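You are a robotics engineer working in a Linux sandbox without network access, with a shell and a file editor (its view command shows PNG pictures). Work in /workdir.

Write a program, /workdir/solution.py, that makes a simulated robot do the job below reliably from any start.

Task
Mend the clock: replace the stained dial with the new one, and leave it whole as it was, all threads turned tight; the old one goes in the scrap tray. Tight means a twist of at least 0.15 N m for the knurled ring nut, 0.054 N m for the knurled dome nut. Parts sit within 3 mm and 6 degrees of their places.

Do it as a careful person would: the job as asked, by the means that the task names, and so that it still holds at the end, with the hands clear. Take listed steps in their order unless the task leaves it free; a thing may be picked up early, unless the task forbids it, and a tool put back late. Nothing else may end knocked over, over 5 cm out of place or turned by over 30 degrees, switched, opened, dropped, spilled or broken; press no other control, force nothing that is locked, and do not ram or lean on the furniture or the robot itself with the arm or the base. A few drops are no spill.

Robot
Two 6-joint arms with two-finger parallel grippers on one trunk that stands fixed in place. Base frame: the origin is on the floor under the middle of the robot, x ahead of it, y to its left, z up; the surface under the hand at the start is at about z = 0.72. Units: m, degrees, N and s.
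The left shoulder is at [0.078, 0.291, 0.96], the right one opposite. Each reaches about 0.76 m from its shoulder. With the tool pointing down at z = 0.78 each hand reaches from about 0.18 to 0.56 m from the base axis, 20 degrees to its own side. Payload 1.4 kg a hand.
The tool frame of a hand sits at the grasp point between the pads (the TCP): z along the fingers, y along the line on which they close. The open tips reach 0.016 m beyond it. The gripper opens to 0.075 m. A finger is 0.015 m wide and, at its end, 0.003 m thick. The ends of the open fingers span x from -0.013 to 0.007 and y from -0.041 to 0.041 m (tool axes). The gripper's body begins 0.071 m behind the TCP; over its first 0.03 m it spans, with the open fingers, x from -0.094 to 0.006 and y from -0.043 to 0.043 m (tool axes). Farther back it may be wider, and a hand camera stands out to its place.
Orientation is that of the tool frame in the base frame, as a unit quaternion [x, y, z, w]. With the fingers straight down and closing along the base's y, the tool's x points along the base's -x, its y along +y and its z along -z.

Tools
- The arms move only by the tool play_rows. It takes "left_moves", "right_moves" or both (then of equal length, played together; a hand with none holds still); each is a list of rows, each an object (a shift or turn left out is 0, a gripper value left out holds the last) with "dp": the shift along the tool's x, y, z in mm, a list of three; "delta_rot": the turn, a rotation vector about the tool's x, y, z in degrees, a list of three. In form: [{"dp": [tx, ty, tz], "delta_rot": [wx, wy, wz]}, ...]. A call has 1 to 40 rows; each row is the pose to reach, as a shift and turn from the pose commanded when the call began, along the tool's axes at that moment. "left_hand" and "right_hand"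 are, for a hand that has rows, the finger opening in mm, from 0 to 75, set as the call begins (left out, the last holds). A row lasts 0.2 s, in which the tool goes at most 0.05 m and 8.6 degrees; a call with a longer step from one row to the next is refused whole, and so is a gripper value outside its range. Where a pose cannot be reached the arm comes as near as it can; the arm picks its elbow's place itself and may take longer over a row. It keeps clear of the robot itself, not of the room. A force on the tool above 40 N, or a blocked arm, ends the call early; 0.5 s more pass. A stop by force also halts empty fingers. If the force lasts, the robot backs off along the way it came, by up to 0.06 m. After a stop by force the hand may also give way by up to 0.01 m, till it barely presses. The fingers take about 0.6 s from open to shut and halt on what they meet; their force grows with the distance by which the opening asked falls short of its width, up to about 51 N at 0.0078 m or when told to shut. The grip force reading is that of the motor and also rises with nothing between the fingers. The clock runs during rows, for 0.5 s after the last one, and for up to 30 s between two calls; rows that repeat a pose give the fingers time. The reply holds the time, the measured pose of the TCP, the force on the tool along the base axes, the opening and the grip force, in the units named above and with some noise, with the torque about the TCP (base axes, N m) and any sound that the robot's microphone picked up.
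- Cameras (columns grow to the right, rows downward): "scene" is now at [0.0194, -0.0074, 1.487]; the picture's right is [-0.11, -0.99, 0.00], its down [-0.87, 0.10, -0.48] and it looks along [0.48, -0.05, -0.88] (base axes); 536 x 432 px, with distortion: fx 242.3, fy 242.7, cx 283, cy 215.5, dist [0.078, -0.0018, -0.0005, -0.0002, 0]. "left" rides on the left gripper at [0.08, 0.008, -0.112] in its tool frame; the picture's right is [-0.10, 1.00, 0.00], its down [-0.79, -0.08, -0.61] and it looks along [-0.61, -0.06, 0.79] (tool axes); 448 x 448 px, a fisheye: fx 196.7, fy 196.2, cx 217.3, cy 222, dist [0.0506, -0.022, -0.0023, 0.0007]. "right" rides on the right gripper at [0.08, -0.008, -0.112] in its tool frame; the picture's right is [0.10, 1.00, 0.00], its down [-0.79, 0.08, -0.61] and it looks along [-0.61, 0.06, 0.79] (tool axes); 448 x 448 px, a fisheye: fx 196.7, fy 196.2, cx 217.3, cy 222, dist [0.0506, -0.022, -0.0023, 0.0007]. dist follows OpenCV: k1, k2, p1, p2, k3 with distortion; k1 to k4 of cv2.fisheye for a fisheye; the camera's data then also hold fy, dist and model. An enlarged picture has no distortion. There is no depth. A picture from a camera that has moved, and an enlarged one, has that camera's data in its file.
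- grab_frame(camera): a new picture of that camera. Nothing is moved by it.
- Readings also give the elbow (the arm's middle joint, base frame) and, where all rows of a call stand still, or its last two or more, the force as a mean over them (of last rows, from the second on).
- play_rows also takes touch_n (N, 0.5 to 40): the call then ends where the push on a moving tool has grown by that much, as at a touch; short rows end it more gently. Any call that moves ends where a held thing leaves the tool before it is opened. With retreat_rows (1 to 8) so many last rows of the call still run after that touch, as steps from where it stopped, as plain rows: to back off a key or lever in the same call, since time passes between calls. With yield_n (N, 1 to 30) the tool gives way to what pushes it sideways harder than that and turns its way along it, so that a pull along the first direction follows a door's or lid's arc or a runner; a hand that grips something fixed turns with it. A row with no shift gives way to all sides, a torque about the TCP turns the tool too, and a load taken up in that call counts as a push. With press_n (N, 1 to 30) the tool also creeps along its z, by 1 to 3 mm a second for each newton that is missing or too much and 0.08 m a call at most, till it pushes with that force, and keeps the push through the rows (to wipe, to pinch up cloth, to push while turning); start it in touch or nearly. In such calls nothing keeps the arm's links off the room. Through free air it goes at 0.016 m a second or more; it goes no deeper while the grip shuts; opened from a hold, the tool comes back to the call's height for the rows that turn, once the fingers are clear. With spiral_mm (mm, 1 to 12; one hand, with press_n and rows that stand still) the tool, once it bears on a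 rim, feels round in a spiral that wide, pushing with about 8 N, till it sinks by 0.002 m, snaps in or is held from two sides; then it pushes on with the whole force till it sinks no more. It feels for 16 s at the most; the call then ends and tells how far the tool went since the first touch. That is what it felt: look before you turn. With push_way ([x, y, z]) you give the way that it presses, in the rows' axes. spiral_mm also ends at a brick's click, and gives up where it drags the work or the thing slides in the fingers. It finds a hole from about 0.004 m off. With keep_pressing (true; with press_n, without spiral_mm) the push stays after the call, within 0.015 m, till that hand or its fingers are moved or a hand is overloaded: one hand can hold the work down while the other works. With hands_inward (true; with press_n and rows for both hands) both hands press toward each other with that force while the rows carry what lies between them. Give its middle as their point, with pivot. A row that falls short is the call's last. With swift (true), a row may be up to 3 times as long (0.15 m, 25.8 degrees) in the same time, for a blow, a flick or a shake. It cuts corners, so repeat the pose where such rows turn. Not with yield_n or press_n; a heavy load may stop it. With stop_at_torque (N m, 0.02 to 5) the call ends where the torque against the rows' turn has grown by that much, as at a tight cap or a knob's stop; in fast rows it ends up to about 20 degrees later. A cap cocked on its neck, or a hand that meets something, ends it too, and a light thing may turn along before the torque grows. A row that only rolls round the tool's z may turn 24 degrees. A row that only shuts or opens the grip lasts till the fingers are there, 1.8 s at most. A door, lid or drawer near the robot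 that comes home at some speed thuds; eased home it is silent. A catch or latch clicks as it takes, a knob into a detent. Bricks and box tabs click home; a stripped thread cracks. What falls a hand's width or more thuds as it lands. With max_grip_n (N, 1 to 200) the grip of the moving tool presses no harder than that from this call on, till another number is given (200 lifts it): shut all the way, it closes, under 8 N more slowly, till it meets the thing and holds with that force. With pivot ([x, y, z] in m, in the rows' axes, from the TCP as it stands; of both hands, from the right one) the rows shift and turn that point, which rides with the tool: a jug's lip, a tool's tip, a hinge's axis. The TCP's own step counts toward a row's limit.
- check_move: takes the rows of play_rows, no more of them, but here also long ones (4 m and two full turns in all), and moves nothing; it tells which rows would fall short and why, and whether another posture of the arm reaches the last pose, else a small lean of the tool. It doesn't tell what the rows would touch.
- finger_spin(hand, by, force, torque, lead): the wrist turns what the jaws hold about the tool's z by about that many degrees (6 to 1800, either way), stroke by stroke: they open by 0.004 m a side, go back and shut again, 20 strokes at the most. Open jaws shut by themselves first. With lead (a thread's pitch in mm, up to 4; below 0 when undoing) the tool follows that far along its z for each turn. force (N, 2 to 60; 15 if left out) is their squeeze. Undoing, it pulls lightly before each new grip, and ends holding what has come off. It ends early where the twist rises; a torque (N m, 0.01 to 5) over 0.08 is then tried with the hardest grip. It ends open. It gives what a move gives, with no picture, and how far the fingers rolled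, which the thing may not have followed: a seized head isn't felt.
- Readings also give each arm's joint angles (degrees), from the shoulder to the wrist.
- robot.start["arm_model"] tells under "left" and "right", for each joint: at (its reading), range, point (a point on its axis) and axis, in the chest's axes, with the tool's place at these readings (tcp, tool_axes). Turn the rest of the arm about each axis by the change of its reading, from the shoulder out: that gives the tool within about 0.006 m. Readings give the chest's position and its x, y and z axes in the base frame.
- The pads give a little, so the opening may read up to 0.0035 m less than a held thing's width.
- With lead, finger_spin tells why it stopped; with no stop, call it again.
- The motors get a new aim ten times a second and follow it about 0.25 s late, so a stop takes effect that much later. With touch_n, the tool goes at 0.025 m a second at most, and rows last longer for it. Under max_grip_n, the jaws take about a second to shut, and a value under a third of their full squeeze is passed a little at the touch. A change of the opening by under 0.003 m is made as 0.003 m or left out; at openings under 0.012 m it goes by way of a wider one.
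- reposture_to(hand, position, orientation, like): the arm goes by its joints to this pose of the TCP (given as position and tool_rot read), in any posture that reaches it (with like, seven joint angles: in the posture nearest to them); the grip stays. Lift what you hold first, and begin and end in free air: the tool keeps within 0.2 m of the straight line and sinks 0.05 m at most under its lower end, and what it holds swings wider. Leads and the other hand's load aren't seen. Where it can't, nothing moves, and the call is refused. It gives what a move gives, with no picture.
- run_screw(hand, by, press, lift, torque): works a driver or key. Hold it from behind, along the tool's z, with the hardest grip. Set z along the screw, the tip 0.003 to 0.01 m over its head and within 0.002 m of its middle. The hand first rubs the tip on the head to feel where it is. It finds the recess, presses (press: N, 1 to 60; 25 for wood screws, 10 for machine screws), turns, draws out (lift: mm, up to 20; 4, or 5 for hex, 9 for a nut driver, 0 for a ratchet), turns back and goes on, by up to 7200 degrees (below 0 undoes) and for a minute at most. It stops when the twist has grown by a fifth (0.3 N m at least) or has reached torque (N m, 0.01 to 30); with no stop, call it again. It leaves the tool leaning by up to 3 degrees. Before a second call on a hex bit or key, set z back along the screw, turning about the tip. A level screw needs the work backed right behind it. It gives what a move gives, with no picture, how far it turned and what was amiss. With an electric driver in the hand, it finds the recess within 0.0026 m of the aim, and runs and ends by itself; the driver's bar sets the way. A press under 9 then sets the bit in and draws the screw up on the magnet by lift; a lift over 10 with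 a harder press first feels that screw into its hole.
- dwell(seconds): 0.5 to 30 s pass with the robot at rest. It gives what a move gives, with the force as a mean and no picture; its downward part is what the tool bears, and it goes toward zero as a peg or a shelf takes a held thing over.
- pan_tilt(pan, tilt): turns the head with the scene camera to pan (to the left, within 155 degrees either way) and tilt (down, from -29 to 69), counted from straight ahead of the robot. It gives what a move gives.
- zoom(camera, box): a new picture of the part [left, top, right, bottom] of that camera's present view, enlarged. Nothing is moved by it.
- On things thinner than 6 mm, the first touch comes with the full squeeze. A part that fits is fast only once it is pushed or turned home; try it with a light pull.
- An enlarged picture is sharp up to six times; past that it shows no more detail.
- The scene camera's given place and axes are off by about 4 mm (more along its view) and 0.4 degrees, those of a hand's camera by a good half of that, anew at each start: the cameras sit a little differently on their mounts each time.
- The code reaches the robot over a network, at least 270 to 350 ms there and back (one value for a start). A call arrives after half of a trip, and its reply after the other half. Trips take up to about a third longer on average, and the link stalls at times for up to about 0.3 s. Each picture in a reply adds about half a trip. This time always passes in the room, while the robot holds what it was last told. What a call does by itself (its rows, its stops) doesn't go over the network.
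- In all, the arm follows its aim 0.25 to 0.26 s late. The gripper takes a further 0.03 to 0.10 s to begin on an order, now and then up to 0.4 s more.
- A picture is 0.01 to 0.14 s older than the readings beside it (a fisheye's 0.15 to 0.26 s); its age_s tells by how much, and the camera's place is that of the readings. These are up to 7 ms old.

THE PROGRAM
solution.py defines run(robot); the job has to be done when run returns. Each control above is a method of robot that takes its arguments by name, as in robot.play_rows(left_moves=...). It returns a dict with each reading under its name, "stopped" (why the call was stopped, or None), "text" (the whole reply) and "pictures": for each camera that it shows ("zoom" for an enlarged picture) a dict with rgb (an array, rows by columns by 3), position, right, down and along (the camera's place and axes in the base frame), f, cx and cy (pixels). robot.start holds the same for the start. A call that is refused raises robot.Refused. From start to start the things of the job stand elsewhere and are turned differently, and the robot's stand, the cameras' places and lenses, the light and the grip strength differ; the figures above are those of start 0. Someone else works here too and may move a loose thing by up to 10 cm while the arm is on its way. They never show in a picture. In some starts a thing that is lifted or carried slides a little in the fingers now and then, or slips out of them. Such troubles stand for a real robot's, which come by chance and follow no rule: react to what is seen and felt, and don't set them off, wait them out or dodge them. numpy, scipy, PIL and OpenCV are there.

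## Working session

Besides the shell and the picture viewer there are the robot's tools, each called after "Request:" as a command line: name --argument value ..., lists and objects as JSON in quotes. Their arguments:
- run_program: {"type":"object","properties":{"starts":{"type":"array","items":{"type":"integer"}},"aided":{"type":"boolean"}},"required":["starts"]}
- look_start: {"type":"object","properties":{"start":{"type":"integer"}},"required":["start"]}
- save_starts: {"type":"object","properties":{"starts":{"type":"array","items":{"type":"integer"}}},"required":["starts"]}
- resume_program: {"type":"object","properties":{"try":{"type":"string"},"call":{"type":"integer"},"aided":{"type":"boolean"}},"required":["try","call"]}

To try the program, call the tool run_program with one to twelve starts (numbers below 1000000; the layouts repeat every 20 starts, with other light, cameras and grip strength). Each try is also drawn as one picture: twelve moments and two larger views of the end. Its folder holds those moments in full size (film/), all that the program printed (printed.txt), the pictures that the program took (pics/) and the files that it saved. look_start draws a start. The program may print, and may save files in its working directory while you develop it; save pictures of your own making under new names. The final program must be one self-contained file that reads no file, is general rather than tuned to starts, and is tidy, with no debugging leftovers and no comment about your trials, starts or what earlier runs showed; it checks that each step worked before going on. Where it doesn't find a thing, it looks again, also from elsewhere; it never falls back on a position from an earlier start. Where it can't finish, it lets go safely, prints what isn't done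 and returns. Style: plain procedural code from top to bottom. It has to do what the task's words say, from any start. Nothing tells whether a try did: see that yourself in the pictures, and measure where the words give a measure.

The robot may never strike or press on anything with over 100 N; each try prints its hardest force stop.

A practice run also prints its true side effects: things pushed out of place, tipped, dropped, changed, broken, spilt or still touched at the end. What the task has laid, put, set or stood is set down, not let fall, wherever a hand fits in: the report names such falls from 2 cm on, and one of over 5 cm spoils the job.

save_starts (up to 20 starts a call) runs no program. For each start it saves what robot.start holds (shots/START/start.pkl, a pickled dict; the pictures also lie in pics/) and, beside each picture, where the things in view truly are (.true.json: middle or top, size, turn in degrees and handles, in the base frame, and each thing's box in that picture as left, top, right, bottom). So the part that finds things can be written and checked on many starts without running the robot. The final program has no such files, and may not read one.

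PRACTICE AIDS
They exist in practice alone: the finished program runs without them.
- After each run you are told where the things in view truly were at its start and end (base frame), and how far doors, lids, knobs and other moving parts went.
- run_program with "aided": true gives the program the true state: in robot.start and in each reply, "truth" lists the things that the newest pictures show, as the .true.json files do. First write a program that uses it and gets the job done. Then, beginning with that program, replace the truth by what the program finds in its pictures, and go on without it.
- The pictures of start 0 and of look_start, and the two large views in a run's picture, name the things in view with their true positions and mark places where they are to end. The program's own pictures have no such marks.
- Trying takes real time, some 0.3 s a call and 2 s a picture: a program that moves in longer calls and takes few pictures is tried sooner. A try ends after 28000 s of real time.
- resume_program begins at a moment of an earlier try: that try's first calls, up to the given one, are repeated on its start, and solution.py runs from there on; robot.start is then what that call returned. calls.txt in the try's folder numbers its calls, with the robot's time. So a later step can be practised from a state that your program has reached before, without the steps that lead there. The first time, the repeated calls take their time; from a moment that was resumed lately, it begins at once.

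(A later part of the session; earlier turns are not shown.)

```bash
cd /workdir/dev; cat p2_vis.py
```

```text
# ---------------------------------------------------------------- pictures

def project(picture, points):
    """Pixels of points given in the camera's frame."""
    points = np.atleast_2d(points)
    model = picture.get("model")
    if model == "fisheye":
        radius = norm(points[:, :2], axis=1) + 1e-12
        angle = np.arctan2(radius, points[:, 2])
        flat = points[:, :2] * (angle * np.polyval([*picture["dist"][::-1], 1], angle ** 2) / radius)[:, None]
    else:
        flat = points[:, :2] / np.maximum(points[:, 2:], 1e-3)
    if model == "radial":
        k1, k2, p1, p2, k3 = picture["dist"]
        u, v = flat.T
        r2 = u * u + v * v
        gain = np.polyval([k3, k2, k1, 1], r2)
        flat = np.c_[u * gain + 2 * p1 * u * v + p2 * (r2 + 2 * u * u),
                     v * gain + p1 * (r2 + 2 * v * v) + 2 * p2 * u * v]
    return flat * [picture["f"], picture.get("fy", picture["f"])] + [picture["cx"], picture["cy"]]


def sample(picture, pose, points, image=None):
    """The picture's values at a grid of points, given in a frame whose pose in the camera is known."""
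    pixels = project(picture, apply(pose, points.reshape(-1, 3))).astype(np.float32)
    pixels = np.clip(pixels, -9, 9999).reshape(points.shape[:-1] + (2,))
    return cv2.remap(picture["rgb"] if image is None else image, pixels[..., 0], pixels[..., 1],
                     cv2.INTER_CUBIC, borderMode=cv2.BORDER_REPLICATE)


def grid(half, cell, z=0.0):
    """A square of points around the origin, x to the right and y up."""
    count = int(round(half / cell))
    steps = np.arange(-count, count + 1) * cell
    x, y = np.meshgrid(steps, -steps)
    return np.dstack([x, y, np.full_like(x, z)])


def ring(radius, z=0.0, count=24):
    angle = np.arange(count) * 2 * np.pi / count
    return np.c_[radius * np.cos(angle), radius * np.sin(angle), np.full(count, z)]


def zoom(camera, points):
    """An enlarged picture that holds these points of the camera's frame, or None if they are out of view."""
    whole = S.lenses[camera]
    size = np.array(whole["rgb"].shape[1::-1])
    pixels = project(whole, points)
    middle = (pixels.min(0) + pixels.max(0)) / 2
    half = np.maximum(np.ptp(pixels, axis=0) / 2, size / 16)
    low, high = np.maximum(middle - half, 0), np.minimum(middle + half, size)
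    if (high - low).min() < 20:
        return None
    try:
        return call("zoom", camera=camera, box=[int(round(v)) for v in (*low, *high)])["pictures"]["zoom"]
    except S.robot.Refused:
        return None


# ---------------------------------------------------------------- the dial's pose from its print
# A dial's frame lies in the middle of its face, with y toward the 12 and z out of the face.

def ink(grey, size):
    """How much darker than their surroundings thin marks are."""
    grey = grey.astype(np.float32)
    ground = cv2.morphologyEx(grey, cv2.MORPH_CLOSE, cv2.getStructuringElement(cv2.MORPH_ELLIPSE, (size, size)))
    return (ground - grey) / (ground + 20)


def draw_face():
    """Ticks, numerals and pin hole, at 0.5 mm a pixel."""
    face = np.zeros((1001, 1001), np.uint8)
    for minute in range(60):
        out = np.array([np.sin(minute * np.pi / 30), -np.cos(minute * np.pi / 30)])
        inner, width = (418, 7.5) if minute % 5 == 0 else (440, 2.5)
        side = np.array([out[1], -out[0]]) * width
        corners = 500 + np.array([out * inner + side, out * 470 + side, out * 470 - side, out * inner - side])
        cv2.fillConvexPoly(face, np.round(corners).astype(np.int32), 255)
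        numeral = str(minute // 5 or 12) if minute % 5 == 0 else ""
        for i, digit in enumerate(numeral):
            x, y = 500 + out * 341 + [(i - (len(numeral) - 1) / 2) * 60 - 33, 36]
            cv2.putText(face, digit, (int(x), int(y)), cv2.FONT_HERSHEY_SIMPLEX, 3.3, 255, 13)
    cv2.circle(face, (500, 720), 32, 160, -1)
    return cv2.resize(face, (201, 201), interpolation=cv2.INTER_AREA).astype(np.float32) / 255


FACE = draw_face()


def match_face(picture, pose, span, yaws, scales):
    """Search the print around a guess of the dial's pose in the camera; gives the best pose and its score."""
    cell = 0.5 * MM
    red = cv2.GaussianBlur(picture["rgb"][..., 0], (0, 0), max(0.3, 0.4 * cell * picture["f"] / norm(pose[:3, 3])))
    view = cv2.GaussianBlur(ink(sample(picture, pose, grid(0.05 + span, cell), red), 9), (0, 0), 1.6)
    face = cv2.GaussianBlur(FACE, (0, 0), 1.6)
    radius = norm(grid(0.05, cell), axis=2)
    best = (-1.0, 0, 1, (0, 0))
    for scale in scales:
        mask = ((radius > 0.017 * scale) & (radius < 0.0485 * scale)).astype(np.float32)
        spread = cv2.matchTemplate(view * view, mask, cv2.TM_CCORR)
        spread -= cv2.matchTemplate(view, mask, cv2.TM_CCORR) ** 2 / mask.sum()
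        spread = np.sqrt(np.maximum(spread, 0) + 0.5)
        for yaw in yaws:
            pattern = cv2.warpAffine(face, cv2.getRotationMatrix2D((100, 100), float(yaw), scale), (201, 201))
            pattern = (pattern - (pattern * mask).sum() / mask.sum()) * mask
            _, score, _, at = cv2.minMaxLoc(cv2.matchTemplate(view, pattern / norm(pattern), cv2.TM_CCORR) / spread)
            best = max(best, (score, yaw, scale, at))
    score, yaw, scale, at = best
    middle = (view.shape[0] - 201) / 2
    pose = pose @ level((at[0] - middle) * cell, (middle - at[1]) * cell, 0, yaw)
    pose[:3, 3] /= scale
    return pose, score


def peak(scores):
    """Height of the highest inner peak and its offset from the middle, to a fraction of a cell."""
    _, top, _, (x, y) = cv2.minMaxLoc(scores)
    if not (0 < x < scores.shape[1] - 1 and 0 < y < scores.shape[0] - 1):
        return 0.0, 0.0, 0.0
    dx, dy = (0.5 * (a - c) / (a - 2 * b + c - 1e-9) for a, b, c in (scores[y, x - 1:x + 2], scores[y - 1:y + 2, x]))
    return top, x + dx - (scores.shape[1] - 1) / 2, y + dy - (scores.shape[0] - 1) / 2


def fit_ticks(picture, guess, stiffness=3.0):
    """Refine a dial's pose in the camera on its ticks; gives the pose and how many ticks agree with it."""
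    middle, cell, minute = 44.5 * MM, 0.15 * MM, np.pi / 30
    blur = 1.414 * max(0.25 * MM, 0.8 * norm(guess[:3, 3]) / picture["f"])

    def bar(at, low, high):
        return 0.5 * (erf((at - low * MM) / blur) - erf((at - high * MM) / blur))

    along, across = np.arange(-75, 76) * minute / 30 * middle, middle + np.arange(-26, 27) * cell
    group = np.outer(bar(across, 41.8, 47), bar(along, -0.75, 0.75))
    for k in (-2, -1, 1, 2):
        group += np.outer(bar(across, 44, 47), bar(along - k * minute * middle, -0.25, 0.25))
    group = group.astype(np.float32)
    angles, radii = np.arange(-120, 1921) * minute / 30, middle + np.arange(-46, 47) * cell
    band = np.dstack([np.outer(radii, np.sin(angles)), np.outer(radii, np.cos(angles)), np.zeros((93, 2041))])
    red, pose = picture["rgb"][..., 0].astype(np.float32), guess
    for wide, high, single, tolerance in ((20, 18, False, 1.5), (14, 10, False, 0.7), (7, 6, True, 0.3), (5, 5, True, 0.3)):
        strip = ink(cv2.GaussianBlur(sample(picture, pose, band, red), (0, 0), 1.0), 21)
        model, seen, weight = [], [], []
        for k in range(1, 60) if single else range(5, 60, 5):
            pattern = group if not single else group[:, 62:89] if k % 5 == 0 else group[:, 92:119]
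            column, reach = (k + 4) * 30, pattern.shape[1] // 2 + wide
            window = strip[20 - high:73 + high, column - reach:column + reach + 1]
            score, dx, dy = peak(cv2.matchTemplate(window, pattern, cv2.TM_CCOEFF_NORMED))
            if score > (0.72 if single else 0.5):
                angle, radius = (k + dx / 30) * minute, middle + dy * cell
                model.append([middle * np.sin(k * minute), middle * np.cos(k * minute), 0])
                seen.append([radius * np.sin(angle), radius * np.cos(angle), 0])
                weight.append([1.0 if k % 5 == 0 else 0.6])
        if len(model) < 4:
            return guess, 0
        pixels = project(picture, apply(pose, seen))

        def residuals(six):
            trial = pose @ twist(six)
            return np.r_[((project(picture, apply(trial, model)) - pixels) * weight).ravel(),
                         miss(trial, guess)[3:] * stiffness]

        fit = least_squares(residuals, np.zeros(6), loss="cauchy", f_scale=tolerance, x_scale=[20, 20, 20, 1, 1, 1])
        pose = pose @ twist(fit.x)
    return pose, int((norm(fit.fun[:-3].reshape(-1, 2), axis=1) < 0.6).sum())


def track_dial(picture, guess, span):
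    wide = span > 10 * MM
    pose, score = match_face(picture, guess, span, range(-9, 10, 3) if wide else (-3, 0, 3),
                             (0.94, 0.97, 1, 1.03, 1.06) if wide else (0.98, 1, 1.02))
    return fit_ticks(picture, pose) if score > 0.3 else (guess, 0)


def see_dial(arm, dial, span=8 * MM):
    """Pose of a dial in the frame of the finger ends, as the hand's camera sees it near the expected place."""
    for reach in (span, 35 * MM):
        guess = inv(where(arm) @ arm.eye) @ dial
        picture = zoom(arm.name, apply(guess, ring(48 * MM + 0.7 * reach)))
        if picture is not None:
            pose, ticks = track_dial(picture, guess, reach)
            if ticks >= 15:
                return arm.eye @ pose
    return None


def trust(arm, pose):
    """Take this as the true pose of the finger ends."""
    q = inverse(arm, pose, arm.q + arm.error)
    if q is not None:
        arm.error = q - arm.q


def look(arm, dial, span=8 * MM):
    """Correct the arm's reckoning on a dial that should be about this near to where it is expected."""
    seen = see_dial(arm, dial, span)
    if seen is None:
        raise Trouble("the dial is out of sight")
    say('   look n%d' % S.n, (inv(dial) @ where(arm) @ seen)[:3, 3] / MM, np.degrees(rotvec(inv(dial) @ where(arm) @ seen)))
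    if norm(miss(dial, where(arm) @ seen)[:2]) > span + 8 * MM:
        raise Trouble("the dial has been moved")
    trust(arm, dial @ inv(seen))


def find_finger_end(arm, picture, side):
    """Where the inner front corner of an open finger's end appears in the plane of the ends, or None."""
    cell, half = 0.1 * MM, 18 * MM
    corner = np.array([6 * MM, side * arm.gap / 2, 0])
    points = grid(half, cell)[..., [1, 0, 2]] * [1, side, 1]       # front at the top, inner face at the left
    light = np.log(sample(picture, inv(arm.eye) @ shift(*corner), points).max(axis=2) + np.float32(10))
    light = cv2.GaussianBlur(light, (0, 0), 1.5)
    darker_x, darker_y = (np.clip(-cv2.Sobel(light, cv2.CV_32F, *axis), -0.5, 0.5) for axis in ((1, 0), (0, 1)))
    slope = 0.305 + (arm.gap / 2 + 3 * MM - side * arm.eye[1, 3]) / (73 * MM)
    edges = [(darker_x, [(row, 0) for row in range(12, 80, 2)]),
             (darker_y, [(0, column) for column in range(14, 27, 2)]),
             ((darker_y * slope - darker_x) / np.hypot(1, slope),
              [(row, int(round(28 + row * slope))) for row in range(10, 60, 2)])]
    inner, front, outer = (np.mean([image[100 + r:261 + r, 100 + c:261 + c] for r, c in spots], axis=0)
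                           for image, spots in edges)
    score, dx, dy = peak(np.cbrt(np.maximum(inner, 0) * np.maximum(front, 0) * np.maximum(cv2.dilate(outer, np.ones((5, 5))), 0)))
    return corner + [-dy * cell, side * dx * cell, 0] if score > 0.12 else None


def see_finger_end(arm, side):
    picture = zoom(arm.name, apply(inv(arm.eye) @ shift(3 * MM, side * arm.gap / 2), ring(12 * MM)))
    return None if picture is None else find_finger_end(arm, picture, side)


def calibrate_eye(arm):
    """Find where the hand's camera truly sits, from the ends of the wide open fingers."""
    corners = [see_finger_end(arm, side) for side in (1, -1)]
    if corners[0] is None or corners[1] is None:
        return False
    scale = norm(corners[0] - corners[1]) / arm.gap
    camera = arm.eye[:3, 3]
    front = camera + (np.mean(corners, axis=0) - camera) / scale
    correction = [6 * MM, 0, 0] - front
    if norm(correction) > 9 * MM:
        return False
    arm.eye = shift(*correction) @ arm.eye
    return True


# ---------------------------------------------------------------- nuts and hands from their outlines
# A part's frame lies in the middle of its underside, with z up and y along a hand's blade.

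def make_part(name, seat, rims, bore, blade=(), lead=0.0, tight=0.0):
    """Sizes in mm: rims are (radius, height) from the bottom up, a blade is (half width, length) from the hub out."""
    edge = [(side * x, y, 1.0) for side in (1, -1) for x, y in blade[::side]]
    return SimpleNamespace(name=name, seat=seat * MM, rims=np.array(rims) * MM, bore=bore * MM, edge=np.array(edge) * MM,
                           width=2 * rims[0][0] * MM, height=rims[-1][1] * MM, blade=blade[-1][1] * MM if blade else 0.0,
                           lead=lead * MM, tight=tight, spot=None, pose=None, handled=False, threaded=None)


def make_parts():
    """The loose parts in the order in which they come off."""
    return [make_part("dome nut", 25, [(6.9, 0), (6.9, 7.5), (4.1, 12)], 0, lead=0.7, tight=0.054),
            make_part("minute hand", 17, [(6.3, 0), (6.3, 8)], 2.7, [(2.2, 0), (3.4, 32), (0, 45)]),
            make_part("hour hand", 8, [(7.7, 0), (7.7, 8)], 3.9, [(2.8, 0), (4.6, 22), (0, 31)]),
            make_part("ring nut", 0, [(12, 0), (12, 7)], 5.6, lead=1.0, tight=0.15)]


def goldness(rgb):
    return (np.minimum(rgb[..., 0], rgb[..., 1]) - rgb[..., 2]) / (rgb.mean(axis=-1) + 20)


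def tone(part, rgb):
    """A picture in which the part is brighter than what lies around it."""
    rgb = rgb.astype(np.float32)
    if part.blade:
        return -np.log(rgb.max(axis=-1) + 12)
    return np.log((rgb[..., 0] + 12) / (rgb[..., 2] + 12))


def slopes(image, blur):
    image = cv2.GaussianBlur(image, (0, 0), blur)
    return np.dstack([cv2.Sobel(image, cv2.CV_32F, *axis) for axis in ((1, 0), (0, 1))]) * np.float32(blur * 0.313)


def outline(part, eye, yaw, cell):
    """The part's shadow on the plane of its underside, as a lamp in the eye's place would cast it."""
    half = int(round((max(part.blade, part.width / 2 + part.height) + 3 * MM) / cell))

    def cast(points):
        flat = eye[:2] + (points[:, :2] - eye[:2]) * eye[2] / (eye[2] - points[:, 2:])
        return np.round((flat * [1, -1] / cell + half) * 16).astype(np.int32)

    def filled(corners):
        return cv2.fillPoly(np.zeros((2 * half + 1, 2 * half + 1), np.uint8), [corners], 255, cv2.LINE_AA, 4)

    mask = filled(cv2.convexHull(cast(np.vstack([ring(*rim, 40) for rim in part.rims]))))
    if part.blade:
        mask = np.maximum(mask, filled(cast(apply(turn(z=yaw), part.edge))))
    if part.bore:
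        mask = np.minimum(mask, 255 - np.minimum(*(filled(cast(ring(part.bore, z, 40))) for z in (0, part.height))))
    return mask.astype(np.float32) / 255


def match_part(picture, part, pose, span, yaws, cell):
    """Search a part's outline around a guess of its pose in the camera; gives the best pose and a score up to 1."""
    blur = max(1.3, 0.8 * norm(pose[:3, 3]) / picture["f"] / cell)
    patterns = [slopes(outline(part, inv(pose)[:3, 3], yaw, cell), blur) for yaw in yaws]
    half = (len(patterns[0]) // 2 + round(span / cell)) * cell
    edges = slopes(tone(part, sample(picture, pose, grid(half, cell))), blur)
    edges /= norm(edges, axis=2, keepdims=True) + 0.2
    found = [peak(cv2.matchTemplate(edges, pattern, cv2.TM_CCORR) / norm(pattern, axis=2).sum()) for pattern in patterns]
    best = int(np.argmax([score for score, _, _ in found]))
    score, dx, dy = found[best]
    return pose @ level(dx * cell, -dy * cell, 0, yaws[best]), score


def fit_part(picture, part, pose, span, swing):
    """Find a part within this distance and so many degrees of a guess, first roughly and then finely."""
    pose, _ = match_part(picture, part, pose, span, np.arange(-swing, swing + 1, 3) if part.blade else [0], 0.6 * MM)
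    return match_part(picture, part, pose, 2 * MM, np.arange(-3, 3.1, 0.5) if part.blade else [0], 0.2 * MM)


def likeness(picture, part, pose):
    """How well a part's shape explains the light and dark around a pose in the camera, up to 1."""
    cell = 0.5 * MM
    shape = outline(part, inv(pose)[:3, 3], 0, cell)
    near = cv2.dilate(shape, np.ones((17, 17))) > 0
    light = tone(part, sample(picture, pose, grid(len(shape) // 2 * cell, cell)))
    return np.corrcoef(shape[near], light[near])[0, 1]


def see_part(arm, part, pose, span=8 * MM, swing=12):
    """Pose of a part in the frame of the finger ends, as the hand's camera sees it near the expected pose, or None."""
    guess = inv(where(arm) @ arm.eye) @ pose
    around = [ring(part.width / 2 + span + 4 * MM, z) + (0, y, 0) for z, y in ((0, 0), (part.height, 0), (0, part.blade))]
    picture = zoom(arm.name, apply(guess, np.vstack(around)))
    if picture is None:
        return None
    found, score = fit_part(picture, part, guess, span, swing)
    say('   see', part.name, 'n%d %.2f' % (S.n, score), (inv(guess) @ found)[:2, 3] / MM, '%.1f' % heading(inv(guess) @ found), 'like %.2f' % likeness(picture, part, found))
    return arm.eye @ found if score > 0.3 else None


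# ---------------------------------------------------------------- the bare case from the veins of its onyx

VEINED = 66 * MM              # half the side of the case's flat top


def veins(picture, top, half):
    """The orange veins as seen from above at 1 mm a pixel; top is the pose of the case's top in the camera."""
    rgb = cv2.blur(sample(picture, top, grid(half, MM / 3)).astype(np.float32), (3, 3))[::3, ::3] + 12
    return np.log(rgb[..., 0] / rgb[..., 1])


def match_veins(picture, top, dial, span):
    """Search the learnt veins in the strip that shows beside a held dial; gives a score and the top's pose."""
    points, eye = apply(inv(dial) @ top, grid(VEINED + span, MM)), inv(dial)[:3, 3]
    free = (points[..., :2] @ eye[:2] > 0).astype(np.float32)
    for z in (-PLATE, 9 * MM):
        crossing = eye + (points - eye) * (z - eye[2]) / (points[..., 2:] - eye[2])
        free *= np.abs(crossing[..., :2]).max(axis=2) > 58 * MM
    known = (norm(grid(VEINED, MM), axis=2) > 12 * MM).astype(np.float32)
    view, learnt = veins(picture, top, VEINED + span) * free, S.veins * known
    count, a, aa, b, bb, ab = (cv2.matchTemplate(image, pattern, cv2.TM_CCORR) for image, pattern in (
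        (free, known), (view, known), (view ** 2, known), (free, learnt), (free, learnt ** 2), (view, learnt)))
    count = np.maximum(count, 1)
    spread = np.maximum(aa - a * a / count, 0) * np.maximum(bb - b * b / count, 0)
    score, dx, dy = peak((ab - a * b / count) / np.sqrt(spread + 6))
    return score, top @ shift(dx * MM, -dy * MM)


def look_past_dial(arm, span):
    """Correct the reckoning of an arm that holds a dial over the bare case; tells whether the case was seen."""
    true_top = S.clock @ shift(z=-PLATE)
    top, dial = inv(where(arm) @ arm.eye) @ true_top, inv(arm.eye) @ arm.held
    picture = zoom(arm.name, apply(top, ring(0.1)))
    if picture is None:
        return False
    for reach, rise, swing in ((span, 5 * MM, 1.5), (5 * MM, 1.5 * MM, 0.5)):
        score, top = max((match_veins(picture, top @ level(0, 0, i * rise, j * swing), dial, reach)
                          for i in range(-2, 3) for j in range(-2, 3)), key=lambda found: found[0])
    say('   veins n%d %.2f' % (S.n, score), (inv(true_top) @ where(arm) @ arm.eye @ top)[:3, 3] / MM, '%.1f' % heading(inv(true_top) @ where(arm) @ arm.eye @ top))
    if score > 0.6:
        trust(arm, true_top @ inv(arm.eye @ top))
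    return score > 0.6
```

```bash
cd /workdir/dev; cat p3_scene.py
```

```text
# ---------------------------------------------------------------- the table as the head sees it

AREA = level(0.42, 0, 0, -90)       # middle of the part of the table that the hands can reach
CELL = 2.5 * MM


def take_overview():
    S.overview = call("grab_frame", camera="scene")["pictures"]["scene"]
    S.head = camera_pose(S.overview)


def top_view(height):
    """The overview as seen from straight above at this height, and the base's x, y, z of each pixel."""
    points = apply(AREA, grid(0.55, CELL, height)[80:-90])
    return sample(S.overview, inv(S.head), points).astype(np.float32), points


def find_rims(height):
    """Poses at which a square gold rim seems to lie at this height, the likeliest first."""
    view, points = top_view(height)
    gold = cv2.GaussianBlur(goldness(view), (0, 0), 0.8)
    yaws, square, scores = np.arange(0, 90, 6), grid(0.075, CELL), []
    for yaw in yaws:
        total = 0
        for side in range(4):
            x, y, _ = np.moveaxis(apply(turn(z=-yaw - 90 * side), square), 2, 0)
            rim, inside = (np.exp(-((y - at) / CELL) ** 2) * (np.abs(x) < 0.042) for at in (0.053, 0.043))
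            contrast = cv2.filter2D(gold, -1, rim / rim.sum() - inside / inside.sum())
            total = total + np.sqrt(np.clip(contrast, 0, 0.3))
        scores.append(total)
    best, which, poses = np.max(scores, axis=0), np.argmax(scores, axis=0), []
    for _ in range(8):
        _, score, _, (column, row) = cv2.minMaxLoc(best)
        if score > 0.6:
            poses.append(level(*points[row, column], yaws[which[row, column]] - 90))
        cv2.circle(best, (column, row), int(0.07 / CELL), 0, -1)
    return poses


def confirm_dial(guess, height):
    """Read the print of a supposed dial in an enlarged picture; gives its pose if its face lies at this height."""
    pose = inv(S.head) @ level(*guess[:2, 3], height, heading(guess))
    picture = zoom("scene", apply(pose, ring(75 * MM)))
    if picture is None:
        return None
    yaws = [quarter + off for quarter in (0, 90, 180, 270) for off in (-4, 0, 4)]
    pose, score = match_face(picture, pose, 16 * MM, yaws, (0.98, 1.02))
    pose, ticks = fit_ticks(picture, pose, 100.0) if score > 0.3 else (pose, 0)
    pose = S.head @ pose
    if ticks < 10 or abs(pose[2, 3] - height) > 15 * MM:
        return None
    ray = pose[:3, 3] - S.head[:3, 3]
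    return level(*(S.head[:3, 3] + ray * (height - S.head[2, 3]) / ray[2]), heading(pose))


def redness(rgb):
    return (rgb[..., 0] - np.maximum(rgb[..., 1], rgb[..., 2])) / (rgb[..., 0] + 20)


def find_dial(height, avoid=()):
    """A dial whose face lies at this height, away from the given poses."""
    for guess in find_rims(height + 8 * MM):
        if all(norm(guess[:2, 3] - pose[:2, 3]) > 0.08 for pose in avoid):
            dial = confirm_dial(guess, height)
            if dial is not None:
                return dial
    return None


def find_tray():
    view, points = top_view(TABLE + 16 * MM)
    red = cv2.morphologyEx((redness(view) > 0.45).astype(np.uint8), cv2.MORPH_OPEN, np.ones((3, 3)))
    for outline in cv2.findContours(red, cv2.RETR_EXTERNAL, cv2.CHAIN_APPROX_NONE)[0]:
        (column, row), sides, angle = cv2.minAreaRect(outline)
        if all(0.15 < side * CELL < 0.21 for side in sides) and cv2.contourArea(outline) > 0.8 * np.prod(sides):
            return level(*points[int(row), int(column), :2], TABLE + 4 * MM, -angle)
    return None


def on_case(point):
    return np.abs(apply(inv(S.clock), point)[:2]).max() < 70 * MM


def find_loose_dial(other):
    """A dial on the table, in the tray or on the case that is not the one at the other pose."""
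    dial = find_dial(TABLE + PLATE, [other, S.clock])
    return dial if dial is not None else find_dial(MOUNTED, [other])


def confirm_part(part, point):
    """The pose of a supposed part that seems to lie at this point, if an enlarged picture bears it out."""
    ray = point - S.head[:3, 3]
    high = point + ray * (MOUNTED + part.height / 2 - point[2]) / ray[2]
    guess = inv(S.head) @ (level(*high[:2], MOUNTED) if on_case(high) else level(*point[:2], TABLE))
    picture = zoom("scene", apply(guess, ring(2 * part.blade + 30 * MM)))
    if picture is None:
        return None
    pose, score = fit_part(picture, part, guess, part.blade + 12 * MM, 180)
    say('   confirm', part.name, 'n%d %.2f like %.2f' % (S.n, score, likeness(picture, part, pose)), (S.head @ pose)[:3, 3].round(3), '%.0f' % heading(S.head @ pose))
    return S.head @ pose if score > 0.25 and likeness(picture, part, pose) > 0.7 else None


def find_part(part):
    """A part that lies on the table or on the clock, away from the shaft and from the other parts."""
    view, points = top_view(TABLE + part.height / 2)
    light = cv2.GaussianBlur(tone(part, view), (0, 0), 1.2)
    around = [np.roll(light, (round(y), round(x)), (0, 1)) for x, y, _ in ring((part.width / 2 + 0.01) / CELL, count=32)]
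    worth = light - np.minimum(around[:16], around[16:]).max(axis=0)
    worth[norm(points[..., :2] - S.clock[:2, 3], axis=2) > 0.35] = 0
    taken = [S.clock] + [other.pose for other in S.parts if other.pose is not None and other is not part]
    for _ in range(8):
        point = points.reshape(-1, 3)[worth.argmax()]
        pose = confirm_part(part, point) if worth.max() > 0.12 else None
        if pose is not None and all(norm(pose[:3, 3] - other[:3, 3]) > (0.022 if other is S.clock else 0.014) for other in taken):
            return pose
        worth[norm(points - point, axis=2) < 0.025] = 0
    return None


def turn_head(pan, tilt):
    if norm(np.subtract(S.reply["head pan, tilt"], (pan, tilt))) > 1:
        call("pan_tilt", pan=pan, tilt=tilt)
        S.overview = None
    if S.overview is None:
        take_overview()


def scan(finder):
    """Run a finder on overviews, with the head turned several ways, until it gives something; else None."""
    for pan, tilt in ((0, 60), (18, 55), (-18, 55), (0, 68), (0, 48)):
        turn_head(pan, tilt)
        found = finder()
        if found is not None:
            return found
    return None


def search(what, finder):
    found = scan(finder)
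    if found is None:
        raise Trouble("the %s is nowhere to be seen" % what)
    return found


def find_clock():
    S.clock = search("clock", lambda: find_dial(MOUNTED))
    S.gaze = S.reply["head pan, tilt"]


def learn_veins():
    """Picture the bare case from where the head last measured the clock."""
    turn_head(*S.gaze)
    top = inv(S.head) @ S.clock @ shift(z=-PLATE)
    picture = zoom("scene", apply(top, ring(0.1)))
    if picture is None:
        raise Trouble("the case is out of sight")
    S.veins = veins(picture, top, VEINED)


def clearance(lifted=None):
    """For each pixel of the top view: how far the nearest thing or table edge is, and where the pixel lies."""
    view, points = top_view(TABLE)
    view = cv2.GaussianBlur(view, (0, 0), 1.0) + 10
    light = view.mean(axis=2)
    tint = view / light[..., None]
    near = np.abs(norm(points[..., :2] - S.clock[:2, 3], axis=2) - 0.14) < 0.03
    bare = norm(tint - np.median(tint[near], axis=0), axis=2) < 0.12
    bare &= np.abs(np.log(light / np.median(light[near]))) < 0.45
    for pose, half in ((S.dial, 0.07), (S.clock, 0.08), (S.tray, 0.09)):
        under = np.abs(apply(inv(pose), points)[..., :2]).max(axis=2) < half
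        bare[under] = pose is lifted and pose is S.dial
    return cv2.distanceTransform(np.pad(bare, 1).astype(np.uint8), cv2.DIST_L2, 5)[1:-1, 1:-1] * CELL, points
```

```bash
cd /workdir/dev; cat p4_work.py
```

```text
# ---------------------------------------------------------------- reaching, carrying and letting go
# Heights are counted from the face of the dial on the clock.

DEPTH = 2 * MM                # the finger ends stay this far over a gripped part's underside
SHAFT = 31 * MM               # height of the shaft's tip
ABOVE = 50 * MM               # a height at which the finger ends clear everything on the clock
CARRY = MOUNTED + SHAFT + 14 * MM       # base z at which a thing is carried clear of the shaft


def hold(pose, z, yaw=0.0, pitch=None):
    """Pose of finger ends that straddle the axis of a frame; at yaw 0 the camera is on its -y side."""
    return pose @ level(0, 0, z, 90 + yaw) @ DOWN @ turn(y=-(S.pitch if pitch is None else pitch))


def height(arm):
    return where(arm)[2, 3] - MOUNTED


def choose_arm():
    """The arm, lean of the tool and range of yaw that turn things on the shaft best."""
    arms = sorted(S.arms.values(), key=lambda arm: norm(arm.points[0][:2] - S.clock[:2, 3]))
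    for pitch in (0, 4, 8, 12):
        for arm in arms:
            span = [0, 0]
            for end, step in ((0, -6), (1, 6)):
                while abs(span[end]) < 220 and posture(arm, hold(S.clock, ABOVE, span[end] + step, pitch)) is not None:
                    span[end] += step
            if span[1] - span[0] > 180 and span[0] < -12 and span[1] > 12:
                S.arm, S.pitch, S.span = arm, pitch, (span[0] + 6, span[1] - 6)
                return
    raise Trouble("neither hand reaches the clock")


def crowding(goal):
    """How badly a hand at this pose crowds the case, the tray, the parts on the table and what stands behind."""
    points = apply(goal, BULK)
    over = points[:, 2] - TABLE
    boxes = [(S.clock @ shift(y=-6 * MM), 76 * MM, SLAB + 2 * MM), (S.clock, 15 * MM, 75 * MM)]
    boxes += [(part.pose, 12 * MM + part.blade, part.height + 4 * MM) for part in S.parts
              if part.pose is not None and norm(part.pose[:2, 3] - goal[:2, 3]) > 5 * MM]
    boxes += [(S.tray, 85 * MM, 30 * MM)] if norm(goal[:2, 3] - S.tray[:2, 3]) > 0.08 else []
    cost = 0.0
    for pose, half, top in boxes:
        room = np.abs(apply(inv(pose), points)[:, :2]).max(axis=1) - half
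        cost += (np.clip(1 - room / (12 * MM), 0, 3) * (over < top)).max() * 2
    behind = apply(inv(S.clock), points)[:, 1] - 0.4 * over - 0.11
    return cost + max(behind.max(), 0) / 0.04 + 5 * (over[BULK[:, 2] < 0] < 12 * MM).any()


def choose_spot(part, *grips):
    """A bare place near the clock for a part, within reach of the working arm and of each further (arm, grip)."""
    room, points = clearance()
    for other in S.parts:
        for y in (0, other.blade) if other is not part and other.spot is not None else ():
            taken = norm(points - apply(other.spot, (0, y, 0)), axis=2) - (0 if y else other.width / 2)
            room = np.minimum(room, np.maximum(taken - 0.004, 0))
    local = apply(inv(S.clock), points)
    cost = 0.3 * norm(local[..., :2], axis=2) + 0.15 * norm(points[..., :2] - S.arm.points[0][:2], axis=2)
    cost += (local[..., 1] > 0.05) + 0.3 * np.maximum(0.28 - points[..., 0], 0) - np.minimum(room, 0.05)
    for index in np.argsort(cost, axis=None)[:6000:15]:
        for yaw in (0, 45, -45, 90, -90) if room.flat[index] > 0.028 else ():
            spot = level(*points.reshape(-1, 3)[index], heading(S.clock) + yaw)
            tip = norm(points - apply(spot, (0, part.blade, 0)), axis=2).argmin()
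            if room.flat[tip] > 0.018 and crowding(hold(spot, 0)) < 0.1 and all(
                    posture(arm, spot @ shift(0, y, z) @ grip) is not None
                    for arm, grip in ((S.arm, hold(np.eye(4), 0)), *grips) for y, z in ((-0.012, 0), (0.012, 0.09))):
                part.spot = spot
                return
    raise Trouble("there is no room to lay the %s down" % part.name)


def home(arm, goal, dial=None, side=2 * MM, up=1.2 * MM):
    """Hop onto a pose from above until the finger ends are on it; with a dial, as measured on that dial."""
    for attempt in range(10):
        error = miss(goal, where(arm))
        if attempt or norm(error[:2]) > side or abs(error[2]) > up:
            move(arm, shift(z=7 * MM) @ goal, goal, step=4 * MM)
            learn_sag(arm, 0.4)
        if dial is not None:
            look(arm, dial)
        error = miss(goal, where(arm))
        leeway = 1 + 0.15 * attempt
        if norm(error[:2]) < side * leeway and abs(error[2]) < up * leeway:
            return
    raise Trouble("the %s hand does not get to its place" % arm.name)


def rise(arm):
    """Get clear of everything: with a load straight up, else back along the fingers."""
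    pose = where(arm)
    if arm.held is not None:
        back = (0, 0, max(CARRY - (pose @ arm.held)[2, 3], 0))
    else:
        back = pose[:3, 2] / pose[2, 2] * max(CARRY - pose[2, 3], 0)
    if back[2] > 3 * MM:
        move(arm, shift(*back) @ pose, step=9 * MM)


def land(arm, goal):
    """Sink to a pose, and on if need be, until something bears the hand."""
    for depth in range(4, 110, 5):
        before = where(arm)[2, 3]
        move(arm, shift(z=-depth * MM) @ goal, step=3 * MM)
        if where(arm)[2, 3] > before - 2 * MM:
            return


def release(arm, room):
    fingers(arm, arm.gap + room)
    arm.held = None


def set_down(arm, place):
    """Carry the held thing to a level place and leave it there."""
    goal = place @ inv(arm.held)
    rise(arm)
    travel(arm, shift(z=CARRY - place[2, 3]) @ goal, pace=0.7, load=arm.held)
    move(arm, shift(z=16 * MM) @ goal, step=15 * MM)
    land(arm, goal)
    dbg('down', arm=arm)
    release(arm, 14 * MM)
    move(arm, shift(z=26 * MM) @ goal, step=6 * MM)


def let_go(arm):
    """Lay a carried thing down, or ease off whatever else the fingers grip, and get clear."""
    if arm.held is not None and gripping(arm):
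        with suppress(Trouble):
            set_down(arm, arm.refuge)
    if gripping(arm):
        with suppress(Trouble):
            land(arm, where(arm))
    arm.want = arm.q.copy()
    release(arm, 10 * MM)
    rise(arm)


# ---------------------------------------------------------------- taking the parts off

def swing(arm, heights, yaws, wait=0, end=(), **options):
    """Turn the fingers about the shaft between two yaws while their height changes, after so many rows of waiting."""
    count = int(abs(yaws[1] - yaws[0]) / 14) + 1
    goals = [hold(S.clock, np.interp(share, np.linspace(0, 1, len(heights)), heights), np.interp(share, (0, 1), yaws))
             for share in np.arange(1, count + 1) / count]
    return play(arm, [arm.want] * wait + line(arm, goals + list(end), spin=15), swift=True, **options)


def holding(arm, part):
    return abs(arm.gap - part.width + 1.2 * MM) < 2.2 * MM


def grip_part(arm, part, newtons):
    fingers(arm, 0, 6, max_grip_n=newtons)
    if not holding(arm, part):
        raise Trouble("the %s is not between the fingers" % part.name)


def come_over(yaw=0.0, gap=None):
    """Bring the working hand over the shaft and correct its reckoning there."""
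    arm = S.arm
    if S.reckoning is not None:
        arm.error = S.reckoning.copy()
    travel(arm, hold(S.clock, ABOVE + 10 * MM, yaw), gap)
    look(arm, S.clock, 12 * MM if S.reckoning is not None else 30 * MM)
    S.reckoning = arm.error.copy()


def loosen(arm, part, wide):
    """Break a nut loose with the hardest grip and a slow turn."""
    z, first = part.seat + DEPTH, S.span[0]
    for _ in range(5):
        home(arm, hold(S.clock, z, first), S.clock, side=1.2 * MM, up=1 * MM)
        grip_part(arm, part, 200)
        move(arm, hold(S.clock, z, first + 45), spin=3)
        free = holding(arm, part) and twisting(arm) < 0.11
        dbg('loosen', part.name)
        swing(arm, (z + 6 * MM,), (first + 45, first), wait=3, gap=wide)
        if free:
            return
    raise Trouble("the %s does not loosen" % part.name)


def unscrew(part):
    """Undo a nut in strokes that each pull a little, until it comes up with the fingers."""
    arm, (first, last) = S.arm, S.span
    wide, z = part.width + 8 * MM, part.seat + DEPTH
    come_over(first)
    move(arm, hold(S.clock, ABOVE - 5 * MM, first), gap=wide)
    look(arm, S.clock)
    loosen(arm, part, wide)
    for stroke in range(30):
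        home(arm, hold(S.clock, z, first), S.clock if stroke % 3 == 0 else None, up=1.5 * MM)
        before = height(arm)
        swing(arm, (z, z + 7 * MM), (first, last), wait=5, gap=0, max_grip_n=30)
        dbg('turned', stroke, before / MM, part.name)
        if not holding(arm, part):
            raise Trouble("the %s is not between the fingers" % part.name)
        if height(arm) > before + 4.2 * MM:
            move(arm, hold(S.clock, z + 13 * MM, last), step=3 * MM)
            if height(arm) > before + 8 * MM and not lifting_clock(arm):
                return
        z = min(z + part.lead * (last - first) / 360, part.seat + DEPTH + 6 * part.lead)
        swing(arm, (z + 6 * MM,), (last, first), wait=2, end=[hold(S.clock, z + up * MM, first) for up in (3, 0)], gap=wide)
        learn_sag(arm, 0.4)
    raise Trouble("the %s does not come off" % part.name)


def lifting_clock(arm):
    return S.reply[arm.name + "_force"][2] < -8


def tug(part, limit):
    """Pull on a clock hand, harder by steps up to this force; tells whether it has come free."""
    arm, z = S.arm, part.seat + DEPTH
    come_over(gap=part.width + 10 * MM)
    move(arm, hold(S.clock, ABOVE - 10 * MM))
    look(arm, S.clock)
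    home(arm, hold(S.clock, z), S.clock)
    grip_part(arm, part, 200)
    before = height(arm)
    for lift in range(8, 80, 4):
        move(arm, hold(S.clock, z + lift * MM), step=3 * MM)
        dbg('pull', lift, before / MM, 'case')
        if height(arm) > before + 5 * MM and not lifting_clock(arm):
            return True
        if height(arm) > before + 5 * MM or S.reply[arm.name + "_force"][2] < -limit:
            break
    move(arm, hold(S.clock, z), step=4 * MM)
    release(arm, 10 * MM)
    rise(arm)
    return False


def hold_down(arm):
    """Press the shut fingers on the dial beside the shaft, leaning away from it."""
    side = 0 if arm.name == "left" else 180
    goal = hold(S.clock @ turn(z=side) @ shift(-31 * MM) @ turn(y=-45), 0, side, 0)
    make_way(arm)
    travel(arm, shift(z=70 * MM) @ goal, gap=0)
    look(arm, S.clock, 30 * MM)
    move(arm, shift(z=25 * MM) @ goal)
    look(arm, S.clock)
    home(arm, shift(z=8 * MM) @ goal, S.clock, up=3 * MM)
    land(arm, goal)
    press(arm, 22)
    dbg('holder', 'case', arm=arm)


def pull(part):
    """Pull a clock hand off; if it sits tighter than the clock is heavy, the other hand holds the clock down."""
    if tug(part, 9.5):
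        return
    helper = next(arm for arm in S.arms.values() if arm is not S.arm)
    hold_down(helper)
    free = tug(part, 32)
    dbg('holder', 'case', arm=helper)
    move(helper, where(helper), step=3 * MM)
    rise(helper)
    rest(helper)
    if not free:
        raise Trouble("the %s does not come off" % part.name)


def spot_part(arm, part, span, swing):
    """Measure where a part lies, near where it is thought to."""
    guess, part.pose = part.pose, None
    seen = see_part(arm, part, guess, span, swing)
    if seen is None:
        raise Trouble("the %s is not where it was" % part.name)
    found = where(arm) @ seen
    part.pose = level(*found[:2, 3], guess[2, 3], heading(found))


def park(arm, part):
    set_down(arm, part.spot)
    part.pose = part.spot
    spot_part(arm, part, 15 * MM, 21)
    dbg('parked', part.name, arm=arm)
    rise(arm)


def take_off(part):
    """Get a part onto the table: from the shaft, or from wherever it has fallen."""
    if part.handled:
        stand_back()
        part.pose = scan(lambda: find_part(part))
    part.handled = True
    if part.pose is None:
        make_way(S.arm)
        (unscrew if part.lead else pull)(part)
        S.arm.held, S.arm.refuge = inv(hold(np.eye(4), DEPTH)), part.spot
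        park(S.arm, part)
    elif on_case(part.pose[:3, 3]):
        shift_part(part)
```

```bash
cd /workdir/dev; cat p5_dial.py
```

```text
# ---------------------------------------------------------------- swapping the dials

WALL = 53 * MM                # from a dial's middle to the middle of its rim
RIM_GRIPS = [hold(turn(z=wall) @ shift(WALL), 5.5 * MM * abs(np.sin(np.radians(pitch))), yaw, pitch)
             for wall in (0, 90, 180, 270) for yaw in (0, 180) for pitch in (0, 12, -12, 24, -24, 36)]


def grip_costs(arm, dial):
    """For each way to take a dial by its rim, how awkward it is at this place; infinite if out of reach."""
    costs = []
    for grip in RIM_GRIPS:
        ends = [posture(arm, pose @ grip) for pose in (raised(dial, CARRY), dial)]
        if any(q is None for q in ends):
            costs.append(np.inf)
        else:
            stretch = max(0, 50 - np.degrees(ends[0][2])) / 40 + max(0, 14 - min(slack(arm, q) for q in ends)) / 10
            costs.append(crowding(dial @ grip) + stretch + np.degrees(np.arccos(-grip[2, 2])) / 40)
    return np.array(costs)


def best_carry(source, goals):
    """The cheapest (cost, arm, grip, goal) that takes a dial from the source to one of the goals."""
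    best = (np.inf, None, None, None)
    for arm in S.arms.values():
        first = grip_costs(arm, source)
        for goal in goals if np.isfinite(first).any() else ():
            costs = first + grip_costs(arm, goal)
            if costs.min() < best[0]:
                best = (costs.min(), arm, RIM_GRIPS[costs.argmin()], goal)
    return best


def choose_stopover(dial, goals):
    """The cost and pose of a bare place at which to lay a dial down, so that another grip brings it to a goal."""
    room, points = clearance(dial)
    worth = np.minimum(room, 0.09) - 0.1 * norm(points[..., :2] - (0.38, 0.15), axis=2)
    worth[apply(inv(S.clock), points)[..., 1] > 0.08] = -1
    best = (np.inf, None)
    for _ in range(5):
        index = np.unravel_index(worth.argmax(), worth.shape)
        for yaw in range(0, 360, 45) if room[index] > 0.07 else ():
            stop = level(*points[index][:2], TABLE + PLATE, heading(S.clock) + yaw)
            edge = apply(inv(stop), points)[..., :2]
            if room[np.abs(edge).max(axis=2) < 0.056].min() > 0.012:
                cost = best_carry(stop, goals)[0]
                cost += best_carry(dial, [stop])[0] if cost < best[0] else 0
                best = (cost, stop) if cost < best[0] else best
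        worth[norm(points - points[index], axis=2) < 0.06] = -1
    return best


def plan_carry(dial, goals):
    """The arm, grip and place of a dial's next carry, and whether that place is a goal and no mere stopover."""
    cost, arm, grip, goal = best_carry(dial, goals)
    if cost > 2:
        detour, stop = choose_stopover(dial, goals)
        say('stopover', cost, detour)
        if detour < cost:
            return (*best_carry(dial, [stop])[1:], False)
    if arm is None:
        raise Trouble("no grip reaches the dial")
    say('carry', cost, arm.name, grip[:3, 3], grip[:3, 2])
    return arm, grip, goal, True


def check_dial(arm):
    """Measure how the dial now sits in the fingers."""
    seen = see_dial(arm, where(arm) @ arm.held) if gripping(arm) else None
    if seen is None:
        raise Trouble("the dial is not in the fingers")
    say('   held n%d' % S.n, (miss(inv(arm.held) @ seen, np.eye(4)) * [1e3, 1e3, 1e3, 57.3, 57.3, 57.3]).round(1))
    arm.held = seen


def take_dial(arm, dial, grip, refuge):
    """Lift a dial by its rim."""
    make_way(arm)
    travel(arm, raised(dial, CARRY) @ grip, gap=22 * MM)
    look(arm, dial, 30 * MM)
    move(arm, shift(z=18 * MM) @ dial @ grip, step=15 * MM)
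    look(arm, dial)
    home(arm, shift(z=1 * MM) @ dial @ grip, dial, side=2.5 * MM, up=1.5 * MM)
    fingers(arm, 0, 6, max_grip_n=45)
    dbg('dial gripped', 'stained dial', 'new dial', arm=arm)
    if not gripping(arm):
        raise Trouble("the dial's rim is not between the fingers")
    arm.held, arm.refuge, S.faced = inv(grip), refuge, False
    move(arm, shift(z=14 * MM) @ dial @ grip, step=3 * MM)
    move(arm, raised(dial, CARRY) @ grip, step=8 * MM)
    dbg('dial up', 'stained dial', 'new dial', 'case', arm=arm)
    check_dial(arm)


def scrap_dial():
    """Lift the stained dial off and lay it in the tray."""
    for _ in range(4):
        stand_back()
        S.tray = search("scrap tray", find_tray)
        if S.faced:
            find_clock()
        old = S.clock if S.faced else search("stained dial", lambda: find_loose_dial(S.dial))
        if np.abs(apply(inv(S.tray), old[:3, 3])[:2]).max() < 30 * MM:
            return learn_veins()
        arm, grip, goal, _ = plan_carry(old, [S.tray @ level(0, 0, PLATE, yaw) for yaw in (0, 90, 180, 270)])
        goal = goal @ shift(*(-0.1 * grip[:2, 3]))
        take_dial(arm, old, grip, goal)
        set_down(arm, goal)
        dbg('dial laid', 'stained dial', arm=arm)
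        rise(arm)
    raise Trouble("the stained dial does not get into the tray")


def lower(arm, place, within, wander):
    """Sink the held thing until it is this near to a place; where it catches, hop and try a little to the side."""
    def over():
        return (where(arm) @ arm.held)[2, 3] - place[2, 3]

    def pose(z):
        return shift(z=z) @ aim @ inv(arm.held)

    aim, lowest, caught = place, over(), 0
    while caught < 24:
        move(arm, pose(max(lowest, within + 1 * MM) - 7 * MM), step=2.5 * MM)
        dbg('lower', caught, str((inv(place) @ where(arm) @ arm.held)[:3, 3].round(4) / MM), S.what, arm=arm)
        if over() < within:
            return
        if over() < lowest - 2.5 * MM:
            lowest = over()
            if caught:
                place, caught = blend(place, aim, 0.7), 0
        else:
            caught += 1
            up = pose(lowest + 4 * MM)
            aim = place @ turn(z=137.5 * caught) @ shift(wander * np.sqrt(caught)) @ turn(z=-137.5 * caught)
            move(arm, up, pose(lowest + 4 * MM), step=4 * MM)
    raise Trouble("the hole does not find the shaft")


def insert_dial(arm):
    """Bring the held dial over the shaft and down onto the case, with the pin in its hole."""
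    over = raised(S.clock, CARRY)
    travel(arm, over @ inv(arm.held), pace=0.7, load=arm.held)
    check_dial(arm)
    aside = -(inv(arm.held) @ arm.eye)[:3, 3] * (0.15, 0.15, 0)
    for steps in range(1, 5):
        if look_past_dial(arm, 30 * MM):
            break
        move(arm, over @ shift(*aside * steps) @ shift(z=6 * MM * steps) @ inv(arm.held))
    else:
        raise Trouble("the case is out of sight")
    for _ in range(4):
        home(arm, over @ shift(z=-3 * MM) @ inv(arm.held), side=1.5 * MM, up=2 * MM)
        check_dial(arm)
        look_past_dial(arm, 10 * MM)
        dbg('hover', 'new dial', 'case', arm=arm)
        if norm(miss(over, where(arm) @ arm.held)[:2]) < 2 * MM:
            break
    lower(arm, S.clock, 2 * MM, 1.3 * MM)
    move(arm, *(S.clock @ level(0, 0, -6 * MM, yaw) @ inv(arm.held) for yaw in (3, -3, 0)), step=1.5 * MM)
    dbg('wiggled', 'new dial', 'case', arm=arm)
    move(arm, S.clock @ inv(arm.held), step=3 * MM)
    release(arm, 14 * MM)
    rise(arm)


def dial_seated():
    """Whether the working hand sees a dial that lies on the case as flat and as low as the old one did."""
    arm = S.arm
    make_way(arm)
    arm.error = S.reckoning.copy()
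    travel(arm, hold(S.clock, ABOVE + 10 * MM))
    seen = see_dial(arm, S.clock, 12 * MM)
    if seen is None:
        return False
    off = miss(where(arm) @ seen, S.clock)
    dbg('seated?', 'new dial', str((off * [1e3, 1e3, 1e3, 57.3, 57.3, 57.3]).round(1)))
    return off[2] < 4 * MM and np.degrees(norm(off[3:5])) < 1.4


def fit_dial():
    """Put the new dial on the case, by way of a stopover if no one grip will do."""
    for _ in range(4):
        stand_back()
        dial = search("new dial", lambda: find_loose_dial(S.tray))
        S.dial = S.dial if on_case(dial[:3, 3]) else dial
        arm, grip, goal, direct = plan_carry(dial, [S.clock])
        take_dial(arm, dial, grip, S.dial if direct else goal)
        if direct:
            insert_dial(arm)
            S.faced = dial_seated()
        else:
            set_down(arm, goal)
            rise(arm)
        if S.faced:
            S.dial = S.clock
            return
    raise Trouble("the new dial does not lie flat on the case")
```

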